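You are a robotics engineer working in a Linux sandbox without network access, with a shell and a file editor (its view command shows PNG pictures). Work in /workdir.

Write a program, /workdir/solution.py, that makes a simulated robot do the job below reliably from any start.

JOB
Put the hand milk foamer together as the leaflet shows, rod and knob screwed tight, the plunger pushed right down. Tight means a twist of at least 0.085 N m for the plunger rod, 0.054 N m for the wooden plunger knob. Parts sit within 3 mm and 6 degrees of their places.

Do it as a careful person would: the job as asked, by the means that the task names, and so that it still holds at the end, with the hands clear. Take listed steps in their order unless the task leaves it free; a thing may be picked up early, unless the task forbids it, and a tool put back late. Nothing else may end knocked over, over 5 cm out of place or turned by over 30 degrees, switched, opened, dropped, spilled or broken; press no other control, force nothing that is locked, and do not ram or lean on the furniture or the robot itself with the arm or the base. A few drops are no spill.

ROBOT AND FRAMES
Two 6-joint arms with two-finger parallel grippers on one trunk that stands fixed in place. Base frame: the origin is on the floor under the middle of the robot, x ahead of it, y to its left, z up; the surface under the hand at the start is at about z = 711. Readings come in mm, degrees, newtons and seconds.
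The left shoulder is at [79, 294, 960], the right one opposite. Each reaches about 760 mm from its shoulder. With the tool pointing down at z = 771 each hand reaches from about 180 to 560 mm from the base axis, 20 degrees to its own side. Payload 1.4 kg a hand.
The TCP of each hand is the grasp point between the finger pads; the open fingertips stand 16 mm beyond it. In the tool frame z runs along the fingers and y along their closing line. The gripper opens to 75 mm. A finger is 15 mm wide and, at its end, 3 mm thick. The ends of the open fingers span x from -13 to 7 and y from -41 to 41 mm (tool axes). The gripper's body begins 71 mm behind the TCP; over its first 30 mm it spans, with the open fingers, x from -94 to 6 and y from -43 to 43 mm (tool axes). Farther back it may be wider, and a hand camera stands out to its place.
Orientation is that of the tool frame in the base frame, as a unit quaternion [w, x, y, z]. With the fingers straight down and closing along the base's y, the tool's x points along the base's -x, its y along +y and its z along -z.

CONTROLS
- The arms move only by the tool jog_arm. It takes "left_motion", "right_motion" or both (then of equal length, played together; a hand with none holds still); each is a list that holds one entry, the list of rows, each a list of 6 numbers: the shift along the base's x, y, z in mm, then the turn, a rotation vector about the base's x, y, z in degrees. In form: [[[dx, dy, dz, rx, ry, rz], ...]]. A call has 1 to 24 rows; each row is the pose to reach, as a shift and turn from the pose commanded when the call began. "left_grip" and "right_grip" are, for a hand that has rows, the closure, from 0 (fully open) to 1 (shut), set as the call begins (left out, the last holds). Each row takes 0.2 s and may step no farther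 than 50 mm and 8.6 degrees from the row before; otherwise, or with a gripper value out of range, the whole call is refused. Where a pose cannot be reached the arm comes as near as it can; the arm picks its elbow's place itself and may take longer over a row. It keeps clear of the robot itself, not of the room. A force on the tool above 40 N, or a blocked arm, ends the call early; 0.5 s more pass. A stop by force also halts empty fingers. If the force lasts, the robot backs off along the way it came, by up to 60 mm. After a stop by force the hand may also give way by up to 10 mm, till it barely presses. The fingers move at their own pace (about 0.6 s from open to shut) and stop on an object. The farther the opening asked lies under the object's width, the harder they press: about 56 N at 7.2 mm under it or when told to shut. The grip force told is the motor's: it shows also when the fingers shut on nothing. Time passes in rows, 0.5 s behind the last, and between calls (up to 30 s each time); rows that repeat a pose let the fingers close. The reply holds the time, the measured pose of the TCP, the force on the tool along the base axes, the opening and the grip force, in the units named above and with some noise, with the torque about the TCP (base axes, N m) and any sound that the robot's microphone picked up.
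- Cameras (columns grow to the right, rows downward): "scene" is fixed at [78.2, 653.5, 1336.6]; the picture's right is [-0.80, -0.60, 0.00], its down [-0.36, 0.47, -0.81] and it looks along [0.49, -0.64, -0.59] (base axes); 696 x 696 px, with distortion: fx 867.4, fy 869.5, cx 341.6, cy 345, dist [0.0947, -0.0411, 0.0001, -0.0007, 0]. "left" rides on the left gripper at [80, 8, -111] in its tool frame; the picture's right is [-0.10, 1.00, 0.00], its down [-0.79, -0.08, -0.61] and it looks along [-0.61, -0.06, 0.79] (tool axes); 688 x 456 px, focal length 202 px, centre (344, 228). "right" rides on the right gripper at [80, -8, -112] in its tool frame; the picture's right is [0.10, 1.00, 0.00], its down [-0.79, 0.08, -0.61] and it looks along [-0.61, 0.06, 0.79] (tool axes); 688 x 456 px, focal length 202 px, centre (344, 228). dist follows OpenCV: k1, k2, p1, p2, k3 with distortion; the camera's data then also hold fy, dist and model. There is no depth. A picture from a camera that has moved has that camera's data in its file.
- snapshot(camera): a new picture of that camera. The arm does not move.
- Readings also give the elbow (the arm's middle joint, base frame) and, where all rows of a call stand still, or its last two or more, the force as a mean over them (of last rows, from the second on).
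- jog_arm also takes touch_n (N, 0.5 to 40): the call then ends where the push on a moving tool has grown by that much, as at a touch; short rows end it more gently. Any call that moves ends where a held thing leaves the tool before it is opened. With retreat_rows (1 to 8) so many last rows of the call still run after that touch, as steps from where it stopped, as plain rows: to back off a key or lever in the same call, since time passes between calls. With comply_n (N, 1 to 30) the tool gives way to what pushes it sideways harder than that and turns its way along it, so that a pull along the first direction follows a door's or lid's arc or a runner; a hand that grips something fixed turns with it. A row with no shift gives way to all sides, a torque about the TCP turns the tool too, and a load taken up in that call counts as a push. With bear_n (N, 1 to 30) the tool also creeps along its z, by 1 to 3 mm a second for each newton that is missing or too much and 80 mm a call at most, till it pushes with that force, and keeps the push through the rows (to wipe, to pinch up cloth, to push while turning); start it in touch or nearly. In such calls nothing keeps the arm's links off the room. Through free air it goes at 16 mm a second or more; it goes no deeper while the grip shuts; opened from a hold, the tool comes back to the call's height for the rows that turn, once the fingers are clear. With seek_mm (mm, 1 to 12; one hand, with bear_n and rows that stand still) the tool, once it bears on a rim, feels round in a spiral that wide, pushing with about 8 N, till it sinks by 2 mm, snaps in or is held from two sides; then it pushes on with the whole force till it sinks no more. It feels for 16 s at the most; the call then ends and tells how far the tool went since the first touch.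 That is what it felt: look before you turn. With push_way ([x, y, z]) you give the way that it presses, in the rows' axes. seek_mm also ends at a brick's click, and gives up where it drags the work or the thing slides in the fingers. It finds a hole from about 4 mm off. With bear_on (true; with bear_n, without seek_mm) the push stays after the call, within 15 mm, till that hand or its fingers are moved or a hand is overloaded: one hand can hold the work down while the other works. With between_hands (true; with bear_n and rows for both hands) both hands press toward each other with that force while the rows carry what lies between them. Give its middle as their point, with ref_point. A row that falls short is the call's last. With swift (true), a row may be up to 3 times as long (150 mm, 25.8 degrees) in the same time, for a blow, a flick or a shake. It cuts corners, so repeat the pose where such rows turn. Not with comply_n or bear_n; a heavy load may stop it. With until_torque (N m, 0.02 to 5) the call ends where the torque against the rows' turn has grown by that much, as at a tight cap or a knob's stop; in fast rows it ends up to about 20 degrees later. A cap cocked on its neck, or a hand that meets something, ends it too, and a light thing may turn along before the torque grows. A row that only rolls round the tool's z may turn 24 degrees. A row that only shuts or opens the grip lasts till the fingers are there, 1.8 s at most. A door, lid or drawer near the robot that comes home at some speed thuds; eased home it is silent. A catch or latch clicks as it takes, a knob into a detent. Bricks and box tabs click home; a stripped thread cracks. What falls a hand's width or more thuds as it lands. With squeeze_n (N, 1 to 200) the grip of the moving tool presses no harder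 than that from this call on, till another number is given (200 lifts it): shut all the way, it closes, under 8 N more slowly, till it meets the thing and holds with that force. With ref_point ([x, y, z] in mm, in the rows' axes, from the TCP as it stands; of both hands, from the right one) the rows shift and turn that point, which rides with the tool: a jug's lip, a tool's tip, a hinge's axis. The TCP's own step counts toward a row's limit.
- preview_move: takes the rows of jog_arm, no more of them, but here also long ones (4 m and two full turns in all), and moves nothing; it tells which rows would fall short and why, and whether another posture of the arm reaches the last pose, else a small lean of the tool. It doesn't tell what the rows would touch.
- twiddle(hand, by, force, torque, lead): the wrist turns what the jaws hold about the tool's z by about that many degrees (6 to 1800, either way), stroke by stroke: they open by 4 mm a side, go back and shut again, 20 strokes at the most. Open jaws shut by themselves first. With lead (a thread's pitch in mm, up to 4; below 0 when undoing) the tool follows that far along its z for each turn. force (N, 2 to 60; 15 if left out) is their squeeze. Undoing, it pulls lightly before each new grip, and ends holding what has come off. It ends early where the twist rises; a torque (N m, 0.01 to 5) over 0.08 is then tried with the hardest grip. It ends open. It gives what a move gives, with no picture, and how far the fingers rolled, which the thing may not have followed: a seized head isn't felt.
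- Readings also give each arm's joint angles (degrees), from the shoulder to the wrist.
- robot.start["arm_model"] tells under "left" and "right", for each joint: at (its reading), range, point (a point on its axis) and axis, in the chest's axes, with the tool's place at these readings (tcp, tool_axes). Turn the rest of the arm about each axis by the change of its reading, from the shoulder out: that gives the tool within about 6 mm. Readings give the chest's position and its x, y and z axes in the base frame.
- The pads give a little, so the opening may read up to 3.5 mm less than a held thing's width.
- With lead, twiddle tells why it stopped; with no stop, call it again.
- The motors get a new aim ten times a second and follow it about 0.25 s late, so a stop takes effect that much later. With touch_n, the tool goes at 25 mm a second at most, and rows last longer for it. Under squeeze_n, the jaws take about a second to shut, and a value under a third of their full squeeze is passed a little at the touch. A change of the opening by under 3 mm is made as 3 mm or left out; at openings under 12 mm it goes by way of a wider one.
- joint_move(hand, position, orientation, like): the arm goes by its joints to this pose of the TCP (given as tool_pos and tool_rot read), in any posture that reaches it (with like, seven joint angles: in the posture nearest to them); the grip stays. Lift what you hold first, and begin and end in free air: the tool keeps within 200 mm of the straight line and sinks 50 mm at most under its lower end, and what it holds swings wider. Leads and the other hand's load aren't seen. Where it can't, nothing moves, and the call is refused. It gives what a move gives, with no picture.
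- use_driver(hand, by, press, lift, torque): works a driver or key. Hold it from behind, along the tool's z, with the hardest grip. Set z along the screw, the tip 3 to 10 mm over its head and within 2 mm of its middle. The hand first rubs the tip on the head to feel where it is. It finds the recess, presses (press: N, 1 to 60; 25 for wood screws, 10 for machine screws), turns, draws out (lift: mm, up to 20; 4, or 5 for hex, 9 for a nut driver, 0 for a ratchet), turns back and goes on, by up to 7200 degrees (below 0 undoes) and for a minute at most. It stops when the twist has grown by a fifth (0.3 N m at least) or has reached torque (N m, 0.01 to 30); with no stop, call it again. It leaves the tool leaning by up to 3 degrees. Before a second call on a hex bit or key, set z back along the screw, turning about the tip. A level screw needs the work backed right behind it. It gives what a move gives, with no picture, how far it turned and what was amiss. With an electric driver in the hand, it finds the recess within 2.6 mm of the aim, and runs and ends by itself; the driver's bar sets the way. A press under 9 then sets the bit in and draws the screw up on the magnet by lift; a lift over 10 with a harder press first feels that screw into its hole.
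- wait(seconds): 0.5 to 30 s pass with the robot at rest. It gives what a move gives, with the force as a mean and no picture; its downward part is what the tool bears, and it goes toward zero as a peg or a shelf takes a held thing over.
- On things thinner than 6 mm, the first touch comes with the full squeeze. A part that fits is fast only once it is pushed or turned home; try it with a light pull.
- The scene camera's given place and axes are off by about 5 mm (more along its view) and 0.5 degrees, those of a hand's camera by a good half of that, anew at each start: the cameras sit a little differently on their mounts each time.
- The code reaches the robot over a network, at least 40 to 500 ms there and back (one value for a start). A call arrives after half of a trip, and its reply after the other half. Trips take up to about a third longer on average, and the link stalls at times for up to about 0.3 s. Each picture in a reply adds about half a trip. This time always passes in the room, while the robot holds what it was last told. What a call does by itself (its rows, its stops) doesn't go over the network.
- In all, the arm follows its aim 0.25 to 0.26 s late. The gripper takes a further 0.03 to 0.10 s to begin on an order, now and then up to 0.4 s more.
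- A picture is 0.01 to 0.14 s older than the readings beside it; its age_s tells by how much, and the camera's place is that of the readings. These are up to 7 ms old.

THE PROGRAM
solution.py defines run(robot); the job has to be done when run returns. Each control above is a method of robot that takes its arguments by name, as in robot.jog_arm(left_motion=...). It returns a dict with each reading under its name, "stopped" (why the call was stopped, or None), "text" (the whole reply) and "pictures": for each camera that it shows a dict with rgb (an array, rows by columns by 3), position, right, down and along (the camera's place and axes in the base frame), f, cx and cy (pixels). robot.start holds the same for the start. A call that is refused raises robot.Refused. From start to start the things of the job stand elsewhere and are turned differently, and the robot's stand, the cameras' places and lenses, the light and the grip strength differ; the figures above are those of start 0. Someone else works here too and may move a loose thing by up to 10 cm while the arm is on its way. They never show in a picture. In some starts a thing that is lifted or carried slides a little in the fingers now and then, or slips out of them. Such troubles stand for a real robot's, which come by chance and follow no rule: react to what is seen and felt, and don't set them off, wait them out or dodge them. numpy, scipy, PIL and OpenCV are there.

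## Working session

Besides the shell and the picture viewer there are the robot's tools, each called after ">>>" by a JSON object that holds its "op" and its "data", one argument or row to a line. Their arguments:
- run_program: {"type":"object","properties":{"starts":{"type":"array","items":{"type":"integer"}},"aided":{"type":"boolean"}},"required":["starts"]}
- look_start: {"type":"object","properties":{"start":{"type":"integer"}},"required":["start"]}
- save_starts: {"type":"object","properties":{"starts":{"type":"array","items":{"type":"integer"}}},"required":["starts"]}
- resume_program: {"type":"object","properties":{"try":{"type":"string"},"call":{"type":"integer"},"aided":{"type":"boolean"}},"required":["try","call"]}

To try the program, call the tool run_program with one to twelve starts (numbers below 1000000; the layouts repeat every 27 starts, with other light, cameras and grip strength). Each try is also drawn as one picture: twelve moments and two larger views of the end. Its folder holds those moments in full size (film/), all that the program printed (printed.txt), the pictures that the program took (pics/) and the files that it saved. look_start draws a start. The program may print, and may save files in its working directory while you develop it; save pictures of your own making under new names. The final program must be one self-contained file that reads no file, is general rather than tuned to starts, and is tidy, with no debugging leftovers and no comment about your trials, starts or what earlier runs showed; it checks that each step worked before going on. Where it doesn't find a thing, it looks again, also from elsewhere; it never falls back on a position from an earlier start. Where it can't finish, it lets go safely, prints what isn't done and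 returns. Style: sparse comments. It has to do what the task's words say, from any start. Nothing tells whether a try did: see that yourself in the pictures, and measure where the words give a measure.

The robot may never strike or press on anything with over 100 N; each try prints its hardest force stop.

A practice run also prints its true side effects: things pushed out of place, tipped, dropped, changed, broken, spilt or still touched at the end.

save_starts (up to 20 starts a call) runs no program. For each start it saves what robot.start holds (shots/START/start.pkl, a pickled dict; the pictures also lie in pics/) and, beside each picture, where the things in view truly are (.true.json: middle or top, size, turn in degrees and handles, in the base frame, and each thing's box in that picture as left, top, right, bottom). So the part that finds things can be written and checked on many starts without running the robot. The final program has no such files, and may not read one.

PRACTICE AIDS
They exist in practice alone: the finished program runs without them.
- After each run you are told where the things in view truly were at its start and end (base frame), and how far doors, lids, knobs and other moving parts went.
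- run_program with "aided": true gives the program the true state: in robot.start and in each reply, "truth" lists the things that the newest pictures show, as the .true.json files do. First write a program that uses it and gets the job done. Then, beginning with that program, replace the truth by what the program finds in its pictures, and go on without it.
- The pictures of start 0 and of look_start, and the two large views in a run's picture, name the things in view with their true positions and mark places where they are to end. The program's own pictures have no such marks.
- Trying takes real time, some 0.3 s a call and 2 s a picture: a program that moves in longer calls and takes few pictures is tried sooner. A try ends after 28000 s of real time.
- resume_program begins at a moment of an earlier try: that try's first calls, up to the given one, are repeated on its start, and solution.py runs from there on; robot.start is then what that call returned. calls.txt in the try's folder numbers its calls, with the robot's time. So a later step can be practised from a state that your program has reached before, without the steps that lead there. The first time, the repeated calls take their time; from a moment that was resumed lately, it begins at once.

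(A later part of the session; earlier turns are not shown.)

```bash
cd /workdir; wc -l src/* dev/*.py
```

```text
   289 src/a_geometry.py
   191 src/b_vision.py
   258 src/c_arm.py
   204 src/d_world.py
   256 src/f_handling.py
   186 src/g_job.py
    21 dev/an0.py
    31 dev/an1.py
    74 dev/ba0.py
    28 dev/bk0.py
     7 dev/build.py
    14 dev/crop.py
    15 dev/e1.py
    86 dev/e10.py
    87 dev/e11.py
    90 dev/e12.py
    25 dev/e2.py
    50 dev/e3.py
    51 dev/e4.py
    63 dev/e5.py
    73 dev/e6.py
    57 dev/e7.py
    55 dev/e8.py
    76 dev/e9.py
    22 dev/ex.py
    53 dev/fake.py
    40 dev/fing.py
    19 dev/gr0.py
    31 dev/gr1.py
    24 dev/gr2.py
   103 dev/harness.py
    46 dev/kfit.py
    52 dev/kin.py
    19 dev/kin0.py
    74 dev/lathe.py
    34 dev/loc0.py
    47 dev/manh.py
    16 dev/mont.py
    43 dev/off.py
    25 dev/ov0.py
    26 dev/replay.py
    20 dev/shape.py
    18 dev/sheet.py
  1384 dev/sol.py
    15 dev/stiff.py
     6 dev/t1.py
    11 dev/tr.py
    23 dev/trace.py
    13 dev/x10.py
    14 dev/x11.py
    17 dev/x12.py
    13 dev/x13.py
    10 dev/x14.py
    11 dev/x15.py
    11 dev/x16.py
    15 dev/x17.py
    23 dev/x5.py
    32 dev/x6.py
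    17 dev/x7.py
    14 dev/x8.py
     8 dev/x9.py
    41 dev/x_common.py
    32 dev/x_more.py
     9 dev/xa.py
  4718 total
```

```bash
cd /workdir; cat src/a_geometry.py src/b_vision.py
```

```text
"""Puts the hand milk foamer together, guided by the two hand cameras. Units: mm, degrees, newtons."""
import collections
import itertools

import cv2
import numpy as np

RAD = np.pi / 180
TABLE = 711.0
UP = np.array([0.0, 0.0, 1.0])


class Trouble(Exception):
    """A step did not work out."""


class Moved(Trouble):
    """A thing has turned up in another place."""


# ---------------------------------------------------------------- geometry

def norm(v, **kw):
    return np.linalg.norm(v, **kw)


def unit(v):
    return v / np.maximum(norm(v, axis=-1, keepdims=True), 1e-12)


def skew(v):
    return np.array([[0, -v[2], v[1]], [v[2], 0, -v[0]], [-v[1], v[0], 0]])


def rot(v):
    return cv2.Rodrigues(np.asarray(v, float) * RAD)[0]


def rotvec(R):
    v = np.array([R[2, 1] - R[1, 2], R[0, 2] - R[2, 0], R[1, 0] - R[0, 1]]) / 2
    s, c = norm(v), (np.trace(R) - 1) / 2
    if s < 1e-4 and c < 0:
        return cv2.Rodrigues(R)[0].ravel() / RAD
    return unit(v) * np.arctan2(s, c) / RAD


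def swing(a, b):
    """The least rotation that takes the direction a to b."""
    v = np.cross(a, b)
    return rot(unit(v) * np.arctan2(norm(v), a @ b) / RAD)


def frame(p=(0, 0, 0), R=None):
    T = np.eye(4)
    T[:3, 3] = p
    if R is not None:
        T[:3, :3] = R
    return T


def inverse(T):
    return frame(-T[:3, 3] @ T[:3, :3], T[:3, :3].T)


def carry(T, points):
    return np.asarray(points, float) @ T[:3, :3].T + T[:3, 3]


def shifted(T, d):
    return frame(T[:3, 3] + d, T[:3, :3])


def turned(T, R, about):
    return frame(about + R @ (T[:3, 3] - about), R @ T[:3, :3])


def tilt(T):
    return np.arccos(np.clip(T[2, 2], -1, 1)) / RAD


def attitude(yaw, pitch=0.0):
    """Fingers down, leaning by pitch toward the compass direction yaw; the camera is on the other side."""
    return rot([0, 0, yaw]) @ rot([0, -pitch, 0]) @ np.diag([-1.0, 1.0, -1.0])


def twist_map(R, origin, at):
    """From a small shift and turn about origin, in the axes R, to the shift at a point and the turn."""
    A = np.zeros((6, 6))
    A[:3, :3] = A[3:, 3:] = R
    A[:3, 3:] = RAD * skew(origin - at) @ R
    return A


# ---------------------------------------------------------------- shapes

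class Lathe:
    """A round shape. Its profile (r, z) runs anticlockwise; a third entry marks a circle that shows as a crease."""

    def __init__(self, *profile, rings=(), clear=False):
        self.corner = np.array([p[:2] for p in profile], float)
        self.crease = np.array([len(p) > 2 for p in profile])
        self.side = np.roll(self.corner, -1, 0) - self.corner
        self.normal = unit(self.side[:, ::-1] * [1, -1])
        self.radius, self.height = self.corner.max(0)
        self.rings, self.clear = rings, clear
        self.drums = [(max(r, r + dr), z, z + dz) for (r, z), (dr, dz) in zip(self.corner, self.side) if dz > 0.1]

    def distance(self, X):
        r = np.hypot(X[:, 0], X[:, 1])
        best = np.inf
        for radius, low, high in self.drums:
            a, b = r - radius, np.maximum(low - X[:, 2], X[:, 2] - high)
            best = np.minimum(best, np.hypot(np.maximum(a, 0), np.maximum(b, 0)) + np.minimum(np.maximum(a, b), 0))
        return best

    def skin(self):
        az = np.arange(14) * 2 * np.pi / 14
        return np.vstack([np.c_[r * np.cos(az), r * np.sin(az), 0 * az + z] for r, low, high in self.drums
                          for z in np.linspace(low, high, 2 + int((high - low) / 15))])

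    def hides(self, X, eye):
        real = (self.corner[:, 0] > 0) | (self.side[:, 0] != 0)
        a, e, d = self.corner[real], self.side[real], eye - X
        least = 0.6 / norm(d, axis=1, keepdims=True)
        A, B, C = (np.sum(p[:, :2] * q[:, :2], 1, keepdims=True) for p, q in ((d, d), (d, X), (X, X)))
        flat = np.abs(e[:, 1]) < 1e-6
        with np.errstate(all='ignore'):
            t = (a[:, 1] - X[:, 2:]) / d[:, 2:]
            r = np.sqrt(A * t * t + 2 * B * t + C) - a[:, 0]
            hit = flat & (t > least) & (t < 1) & (r * (r - e[:, 0]) < 0)
            slope = e[:, 0] / e[:, 1]
            r0, r1 = a[:, 0] + slope * (X[:, 2:] - a[:, 1]), slope * d[:, 2:]
            qa, qb, qc = A - r1 * r1, B - r0 * r1, C - r0 * r0
            for sign in (1, -1):
                t = (sign * np.sqrt(qb * qb - qa * qc) - qb) / qa
                z = X[:, 2:] + t * d[:, 2:] - a[:, 1]
                hit |= ~flat & (t > least) & (t < 1) & (z * (z - e[:, 1]) < 0)
        return hit.any(1)

    def outline(self, eye, step):
        """Rows of point, tangent and contour number for the edges seen from eye; thin dark lines count below 0."""
        far, toward = np.hypot(eye[0], eye[1]), np.arctan2(eye[1], eye[0])

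        def circle(r, z, number):
            az = np.linspace(0, 2 * np.pi, max(10, int(2 * np.pi * r / step)), endpoint=False)
            c, s, o = np.cos(az), np.sin(az), 0 * az
            return np.c_[r * c, r * s, o + z, -s, c, o, o + number], far * np.cos(az - toward) - r

        rows = []
        for i, ((r, z), e, n) in enumerate(zip(self.corner, self.side, self.normal)):
            if r > 0:
                points, ahead = circle(r, z, i)
                before, after = (m[0] * ahead + m[1] * (eye[2] - z) > 0 for m in (self.normal[i - 1], n))
                convex = self.side[i - 1, 0] * e[1] > self.side[i - 1, 1] * e[0]
                rows.append(points[(before != after) & convex | before & after & self.crease[i]])
            count = int(norm(e) / step)
            if n[0] > 1e-3 and count and abs(r * n[0] - n[1] * (eye[2] - z)) < n[0] * far:
                half = np.arccos((r * n[0] - n[1] * (eye[2] - z)) / (n[0] * far))
                p = [r, z] + (np.arange(count)[:, None] + 0.5) / count * e
                for az in (toward + half, toward - half):
                    lift = np.array([[np.cos(az), np.sin(az), 0], [0, 0, 1]])
                    rows.append(np.c_[p @ lift, np.tile(unit(e) @ lift, (count, 1)), np.full(count, i + 0.5)])
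        rows = np.vstack(rows)
        rows = rows[~self.hides(rows[:, :3], eye)]
        return np.vstack([rows] + [circle(r, z, -1 - i)[0] for i, (r, z) in enumerate(self.rings)])


class Block:
    """A box that is only kept clear of."""

    def __init__(self, low, high):
        self.low, self.high = np.array(low, float), np.array(high, float)

    def distance(self, X):
        d = np.maximum(self.low - X, X - self.high)
        return norm(np.maximum(d, 0), axis=1) + np.minimum(d.max(1), 0)


DISC = Lathe((3.25, 0), (26, 0), (26, 5), (22, 5), (21.99, 4, 1), (7.01, 4, 1), (7, 5), (3.25, 5, 1))
SHAPES = {
    'holder': Lathe((0, 0), (33.75, 0), (33.75, 40), (31.7, 40, 1), (31.7, 5), (0, 5)),
    'handle': Lathe((0, 22), (8.3, 22), (8.3, 95), (0, 95)),
    'beaker': Lathe((0, 0), (30, 0), (30, 115, 1), (0, 115), rings=((30, 50.2), (30, 65.3)), clear=True),
    'plate': Lathe((0, 0), (26, 0), (26, 8.7, 1), (3, 8.7), (3, 37), (0, 37)),
    'black disc': DISC,
    'red disc': DISC,
    'spacer': Lathe((3.3, 0), (8.9, 0), (8.9, 10), (3.3, 10, 1)),
    'rod': Lathe((0, 0), (7, 0), (7, 27.5), (3.1, 30.7), (3.1, 123.3), (2.45, 123.31), (2.45, 133), (0, 133)),
    'stand': Lathe((0, 0), (22.7, 0), (22.7, 22), (8, 22), (8, 6), (0, 6)),
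    'lid': Lathe((3.3, 0), (26, 0), (26, 7.7), (30.3, 7.7), (30.3, 10.7), (11, 14.8), (11, 26), (3.3, 26, 1)),
    'knob': Lathe((0, 0), (7.65, 0), (13.35, 9.1), (13.35, 17.8), (9.8, 22.7), (0, 25)),
}
HANDLE_OUT = 60.0


# ---------------------------------------------------------------- what is known, and how well

class Belief:
    """One Kalman filter over the errors of both arms and the poses of all things."""

    def __init__(self):
        self.x, self.P = np.zeros(0), np.zeros((0, 0))

    def add(self, sd):
        slot = slice(len(self.x), len(self.x) + len(sd))
        self.x, self.P = np.pad(self.x, (0, len(sd))), np.pad(self.P, (0, len(sd)))
        self.P[slot, slot] = np.diag(np.square(sd))
        return slot

    def fade(self, slot, keep, sd):
        keep = np.broadcast_to(keep, len(sd))
        self.x[slot] *= keep
        self.P[slot] *= keep[:, None]
        self.P[:, slot] *= keep
        self.P[slot, slot] += np.diag(np.square(sd))

    def update(self, J, H, g, narrow=True):
        """Takes in the cost (e H e) / 2 - g e of e = J dx."""
        PJ = self.P @ J.T
        gain = PJ @ np.linalg.inv(np.eye(len(J)) + H @ J @ PJ)
        self.x += gain @ g
        if narrow:
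            self.P -= gain @ H @ PJ.T
            self.P = (self.P + self.P.T) / 2


class Body:
    """A thing whose pose is kept relative to its parent: the room (None), a hand or another thing."""

    def __init__(self, belief, name, shape=None):
        self.belief, self.name, self.shape = belief, name, shape
        self.slot = belief.add(np.zeros(6))
        self.parent, self.rest, self.known = None, np.eye(4), False
        self.match = 0.0

    def local(self):
        x = self.belief.x[self.slot]
        return frame(self.rest[:3, 3] + x[:3], rot(x[3:]) @ self.rest[:3, :3])

    def pose(self):
        return self.parent.pose() @ self.local() if self.parent else self.local()

    def point(self, height=0.0):
        return carry(self.pose(), height * UP)

    def own_map(self, at):
        return twist_map(self.parent.pose()[:3, :3] if self.parent else np.eye(3), self.point(), at)

    def jacobian(self, at):
        J = self.parent.jacobian(at) if self.parent else np.zeros((6, len(self.belief.x)))
        J[:, self.slot] += self.own_map(at)
        return J

    def rides_on(self, other):
        return self is other or self.parent is other or isinstance(self.parent, Body) and self.parent.rides_on(other)

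    def root(self):
        return self.parent.root() if isinstance(self.parent, Body) else self

    def put(self, parent, T, sd):
        self.parent, self.rest, self.known = parent, T, True
        self.belief.fade(self.slot, 0.0, sd)

    def hand_to(self, parent):
        T, at = self.pose(), self.point()
        J = self.jacobian(at) - (parent.jacobian(at) if parent else 0)
        self.parent, self.rest = parent, inverse(parent.pose()) @ T if parent else T
        self.belief.x[self.slot] = 0
        J = np.linalg.solve(self.own_map(at), J)
        self.belief.P[self.slot] = J @ self.belief.P
        self.belief.P[:, self.slot] = self.belief.P @ J.T

    def loosen(self, sd, pivot=(0, 0, 0)):
        """Adds doubt, in the parent's axes, about a point of the thing."""
        A = twist_map(np.eye(3), carry(self.local(), pivot), self.local()[:3, 3])
        self.belief.P[self.slot, self.slot] += A @ np.diag(np.square(sd)) @ A.T

    def settle(self, z, sd):
        """It now stands upright at the height z, near where it was."""
        self.hand_to(None)
        self.rest = frame([*self.rest[:2, 3], z], swing(self.rest[:3, 2], UP) @ self.rest[:3, :3])
        self.belief.fade(self.slot, np.array([1, 1, 0, 0, 0, 1.0]), [sd, sd, 0.1, 0.1, 0.1, sd])

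    def doubt(self, other, height=0.0):
        """The covariance of the shift and turn relative to another thing or hand."""
        J = self.jacobian(self.point(height)) - other.jacobian(self.point(height))
        return J @ self.belief.P @ J.T


# ---------------------------------------------------------------- pictures

FINGER_INNER = np.array([[-5.88, 0, 13.5], [-10.59, 0, 8.5], [-18.94, 0, -1.5], [-28.35, 0, -16.5], [-38.11, 0, -31.5],
                         [-48.91, 0, -46.5]])
FINGER_OUTER = np.array([[6.5, 2.9, 12.5], [6.5, 4.54, 3.5], [6.5, 7.18, -11.5], [6.5, 13.33, -26.5],
                         [6.5, 19.66, -41.5], [6.5, 23.69, -51.5]])
FINGER_HULL = np.vstack([FINGER_INNER, FINGER_OUTER,
                         [[-6, 0, 15], [6.5, 0, 15], [6.5, 3, 15], [6.5, 0, -62], [6.5, 26, -58], [-60, 0, -58]]])
PALM_HULL = np.array(list(itertools.product((-94, -2), (-44, 44), (-61, -88))), float)
MOTOR_HULL = np.array(list(itertools.product((-44, -14), (-27, 27), (-90, -200))), float)


def both_fingers(points, width):
    one = points + [0, width / 2, 0]
    return one, one * [1, -1, 1]


def finger_outline(width):
    rows = []
    for number, chain in enumerate(both_fingers(FINGER_INNER, width) + both_fingers(FINGER_OUTER, width)):
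        for a, b in zip(chain, chain[1:]):
            rows += [[*(a + t * (b - a)), *unit(b - a), number] for t in (np.arange(6) + 0.5) / 6]
    return np.array(rows)


def sample(image, u):
    u = u.astype(np.float32)
    values = cv2.remap(image, u[..., 0], u[..., 1], cv2.INTER_CUBIC, borderMode=cv2.BORDER_REPLICATE)
    return values.reshape(*u.shape[:2], -1)


def edge_maps(image, cap):
    """How much like an edge each pixel looks, for eight directions."""
    gx, gy = (cv2.Sobel(image, -1, i, 1 - i, scale=0.125).reshape(image.shape) for i in (1, 0))
    xx, xy, yy = (np.einsum('ijk,ijk->ij', a, b) for a, b in ((gx, gx), (gx, gy), (gy, gy)))
    maps = []
    for az in np.arange(8) * np.pi / 8:
        c, s = float(np.cos(az)), float(np.sin(az))
        e = c * c * xx + 2 * c * s * xy + s * s * yy
        maps.append(e / (e + cap * cap))
    maps = np.array(maps)
    return maps - 0.8 * np.roll(maps, 4, 0)


class Picture:
    def __init__(self, shot):
        self.rgb = shot['rgb']
        self.f, self.centre = shot['f'], np.array([shot['cx'], shot['cy']]) - 0.5
        self.size = np.array(self.rgb.shape[1::-1])
        level = np.percentile(self.rgb[::4, ::4], 85)
        self.tone = (170 * ((self.rgb.astype(np.float32) + 4) / level) ** 0.7).astype(np.float32)
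        self.soft = cv2.GaussianBlur(self.tone, (0, 0), 0.6)
        self.tint = 7 * cv2.GaussianBlur(self.tone[..., 2] - self.tone[..., 0], (0, 0), 1.0)[..., None]
        self.noise = 0.6 + 0.33 * np.median(np.abs(cv2.Laplacian(self.tone[:200, :, 1], -1)))
        self.maps = {}
        self.free = np.ones(self.rgb.shape[:2], np.uint8)

    def edges(self, clear, blur):
        if (clear, blur) not in self.maps:
            self.maps[clear, blur] = (np.array([cv2.GaussianBlur(m, (0, 0), blur) for m in self.edges(clear, 0)])
                                      if blur else edge_maps(self.tint if clear else self.soft, 8))
        return self.maps[clear, blur]

    def project(self, X):
        return X[..., :2] / np.maximum(X[..., 2:], 1.0) * self.f + self.centre

    def at(self, image, u, *index):
        col, row = (np.clip(u[..., i] + 0.5, 0, self.size[i] - 1).astype(int) for i in (0, 1))
        return image[(*index, row, col)]

    def shows(self, X):
        u = self.project(X)
        return (X[..., 2] > 20) & np.all((u > 3) & (u < self.size - 4), -1) & (self.at(self.free, u) > 0)

    def mask_hand(self, mount, width):
        for hull in both_fingers(FINGER_HULL, width) + (PALM_HULL, MOTOR_HULL):
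            u = np.clip(self.project(carry(inverse(mount), hull)), -2000, 2000)
            cv2.fillConvexPoly(self.free, cv2.convexHull(np.int32(np.round(u))), 0)
        self.free = cv2.erode(self.free, np.ones((5, 5)))

    def find_edges(self, u, n, contour, reach, clear):
        """The offset along n to the likeliest edge or thin line near each point, and its strength over the noise."""
        s = np.arange(-reach - 2, reach + 2.01, 0.5)
        along, line = n[:, ::-1] * [-1, 1], contour < 0
        apart = np.sum(np.square(u[:, None] - u), 2)
        pool = np.exp(-apart / (40 if clear else 10)) * (contour[:, None] == contour) * (n @ n.T > 0.7)
        pool /= pool.sum(1, keepdims=True)

        def strips(image):
            values = sum(sample(image, (u + k * along)[:, None] + s[:, None] * n[:, None]) for k in (-0.6, 0.6)) / 2
            return np.tensordot(pool, values, 1)

        strip = strips(self.tint if clear else self.soft)
        g = norm(strip[:, 4:-2] - strip[:, 2:-4], axis=2)
        if line.any():
            grey = strips(self.soft)[line].mean(2)
            dip = np.minimum(grey[:, :-6], grey[:, 6:]) * 0.5 + (grey[:, :-6] + grey[:, 6:]) * 0.25 - grey[:, 3:-3]
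            g[line] = 4 * np.maximum(dip, 0)
        g /= self.noise
        s = s[3:-3]
        peak = (g[:, 1:-1] >= g[:, :-2]) & (g[:, 1:-1] > g[:, 2:])
        score = peak * g[:, 1:-1] ** 0.7 * np.exp(-0.5 * (s[1:-1] / (0.6 * reach)) ** 2)
        j, i = score.argmax(1) + 1, np.arange(len(u))
        a, b, c = g[i, j - 1], g[i, j], g[i, j + 1]
        found = score.max(1) > 0
        return (s[j] + 0.25 * (a - c) / np.minimum(a - 2 * b + c, -1e-6)) * found, b * found

    def match(self, rows, middle, S, clear=False, floor=0.12):
        """Fits edges (camera frame) whose shift and turn about middle have the covariance S.

        Gives the best shift and turn, the cost (H, g) that the picture puts on them, and the share of edges found."""
        X, T, contour = rows[:, :3], rows[:, 3:6], rows[:, 6]
        line = contour < 0
        slack = np.where(clear & ~line, 2.0, 1.0)

        def view(e):
            R = rot(e[3:])
            Y = (X - middle) @ R.T + middle + e[:3]
            u = self.project(Y)
            n = unit(self.project(Y + 0.01 * T @ R.T) - u)[:, ::-1] * [-1, 1]
            d = self.f / Y[:, 2:] * np.c_[n, -np.sum(n * Y[:, :2], 1) / Y[:, 2]]
            return u, n, np.c_[d, RAD * np.cross(Y - middle - e[:3], d)]

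        e, spread = np.zeros(6), S
        u, n, A = view(e)
        turn = np.round(np.arctan2(n[:, 1], n[:, 0]) / np.pi * 8).astype(int) % 8
        few = np.flatnonzero(~line)
        few = few[::1 + len(few) // 140]
        for _ in range(3):
            values, vectors = np.linalg.eigh(spread)
            root = vectors * np.sqrt(np.maximum(values, 0))
            values, vectors = np.linalg.eigh(root.T @ A.T @ A @ root / len(A))
            pixels, ways = np.sqrt(np.maximum(values, 1e-9)), root @ vectors
            if pixels[-1] < 0.45 or len(few) < 10:
                break
            step = next(s for s in 0.7 * 1.2 ** np.arange(40) if np.prod(2 * (3.2 * pixels // s) + 1) < 9000)
            grid = np.array(list(itertools.product(*(np.arange(-(3.2 * p // step), 3.2 * p // step + 1) * step / p
                                                     for p in pixels))))
            grid = grid[norm(grid, axis=1) < 3.6]
            E = e + grid @ ways.T
            Y = X[few] + E[:, None, :3] + RAD * np.cross(E[:, None, 3:], X[few] - middle)
            score = self.at(self.edges(clear, 0 if step < 1 else int(min(step + 0.5, 4))), self.project(Y), turn[few])
            score = score.mean(1)
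            e = E[np.argmax(score - 0.006 * score.max() * np.sum(grid ** 2, 1))]
            if step < 1:
                break
            spread = ways * np.minimum(1, 0.6 * step / pixels) ** 2 @ ways.T
        for reach in (2.5, 2.0, 1.5, 1.5):
            u, n, A = view(e)
            off, strength = self.find_edges(u, n, contour, reach, clear)
            sd = slack * np.hypot(0.45, 4 / (strength + 1e-3))
            w = (strength > 2) / (1 + (off / (0.3 * reach * slack)) ** 2) ** 2 / sd ** 2
            outward = np.sign(np.sum(n * (u - u.mean(0)), 1)) * ~line
            B = np.c_[A, n, outward]
            H, g = B.T @ (w[:, None] * B), B.T @ (w * (off + A @ e))
            K = H[:6, 6:] @ np.linalg.inv(H[6:, 6:] + np.diag(1 / np.square([floor, floor, 0.6 if clear else 0.2])))
            H, g = H[:6, :6] - K @ H[6:, :6], g[:6] - K @ g[6:]
            e = S @ np.linalg.solve(np.eye(6) + H @ S, g)
        u, n, _ = view(e)
        off, strength = self.find_edges(u, n, contour, 2.0, clear)
        return e, H, g, np.mean((np.abs(off) < 0.75 * slack) & (strength > 3))

    def room_turn(self, R, S):
        """The turn that lines the camera's axes R up with the room's straight edges, and its covariance."""
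        grey = np.clip(self.tone.mean(2), 0, 255).astype(np.uint8)
        lines = cv2.createLineSegmentDetector(cv2.LSD_REFINE_STD, 0.8).detect(grey)[0]
        lines = np.zeros((0, 4)) if lines is None else lines.reshape(-1, 4)
        middle, half = (lines[:, :2] + lines[:, 2:]) / 2, (lines[:, 2:] - lines[:, :2]) / 2
        keep = (norm(half, axis=1) > 11) & (self.at(self.free, middle) > 0)
        middle, half = (middle[keep] - self.centre) / self.f, half[keep]
        length = 2 * norm(half, axis=1)

        def miss(turn):
            axes = (rot(turn) @ R)[None]
            d = unit(axes[..., :2] - middle[:, None] * axes[..., 2:])
            return half[:, None, 0] * d[..., 1] - half[:, None, 1] * d[..., 0]

        spans = [np.arange(-n, n + 1) * 1.5 for n in np.minimum(3 * np.sqrt(np.diag(S)), 10) // 1.5]
        turn = np.array(max(itertools.product(*spans), key=lambda t: length @ np.exp(
            -0.5 * (np.abs(miss(t)).min(1) / (length / 2) / RAD) ** 2)))
        for slack in (1.2, 0.8, 0.5, 0.3, 0.2, 0.2):
            r = miss(turn)
            pick = np.arange(len(r)), np.abs(r).argmin(1)
            J = np.stack([(miss(turn + 0.01 * d) - r)[pick] / 0.01 for d in np.eye(3)], 1)
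            sd = np.hypot(0.1 + 0.5 / np.sqrt(length), slack * RAD * length / 4)
            w = 1 / sd ** 2 / (1 + (r[pick] / sd / 2) ** 2) ** 2
            H = J.T @ (w[:, None] * J) + np.eye(3) / 25
            turn = turn - np.linalg.solve(H, J.T @ (w * r[pick]))
        return turn, 4 * np.linalg.inv(H) + 0.12 ** 2 * np.eye(3)
```

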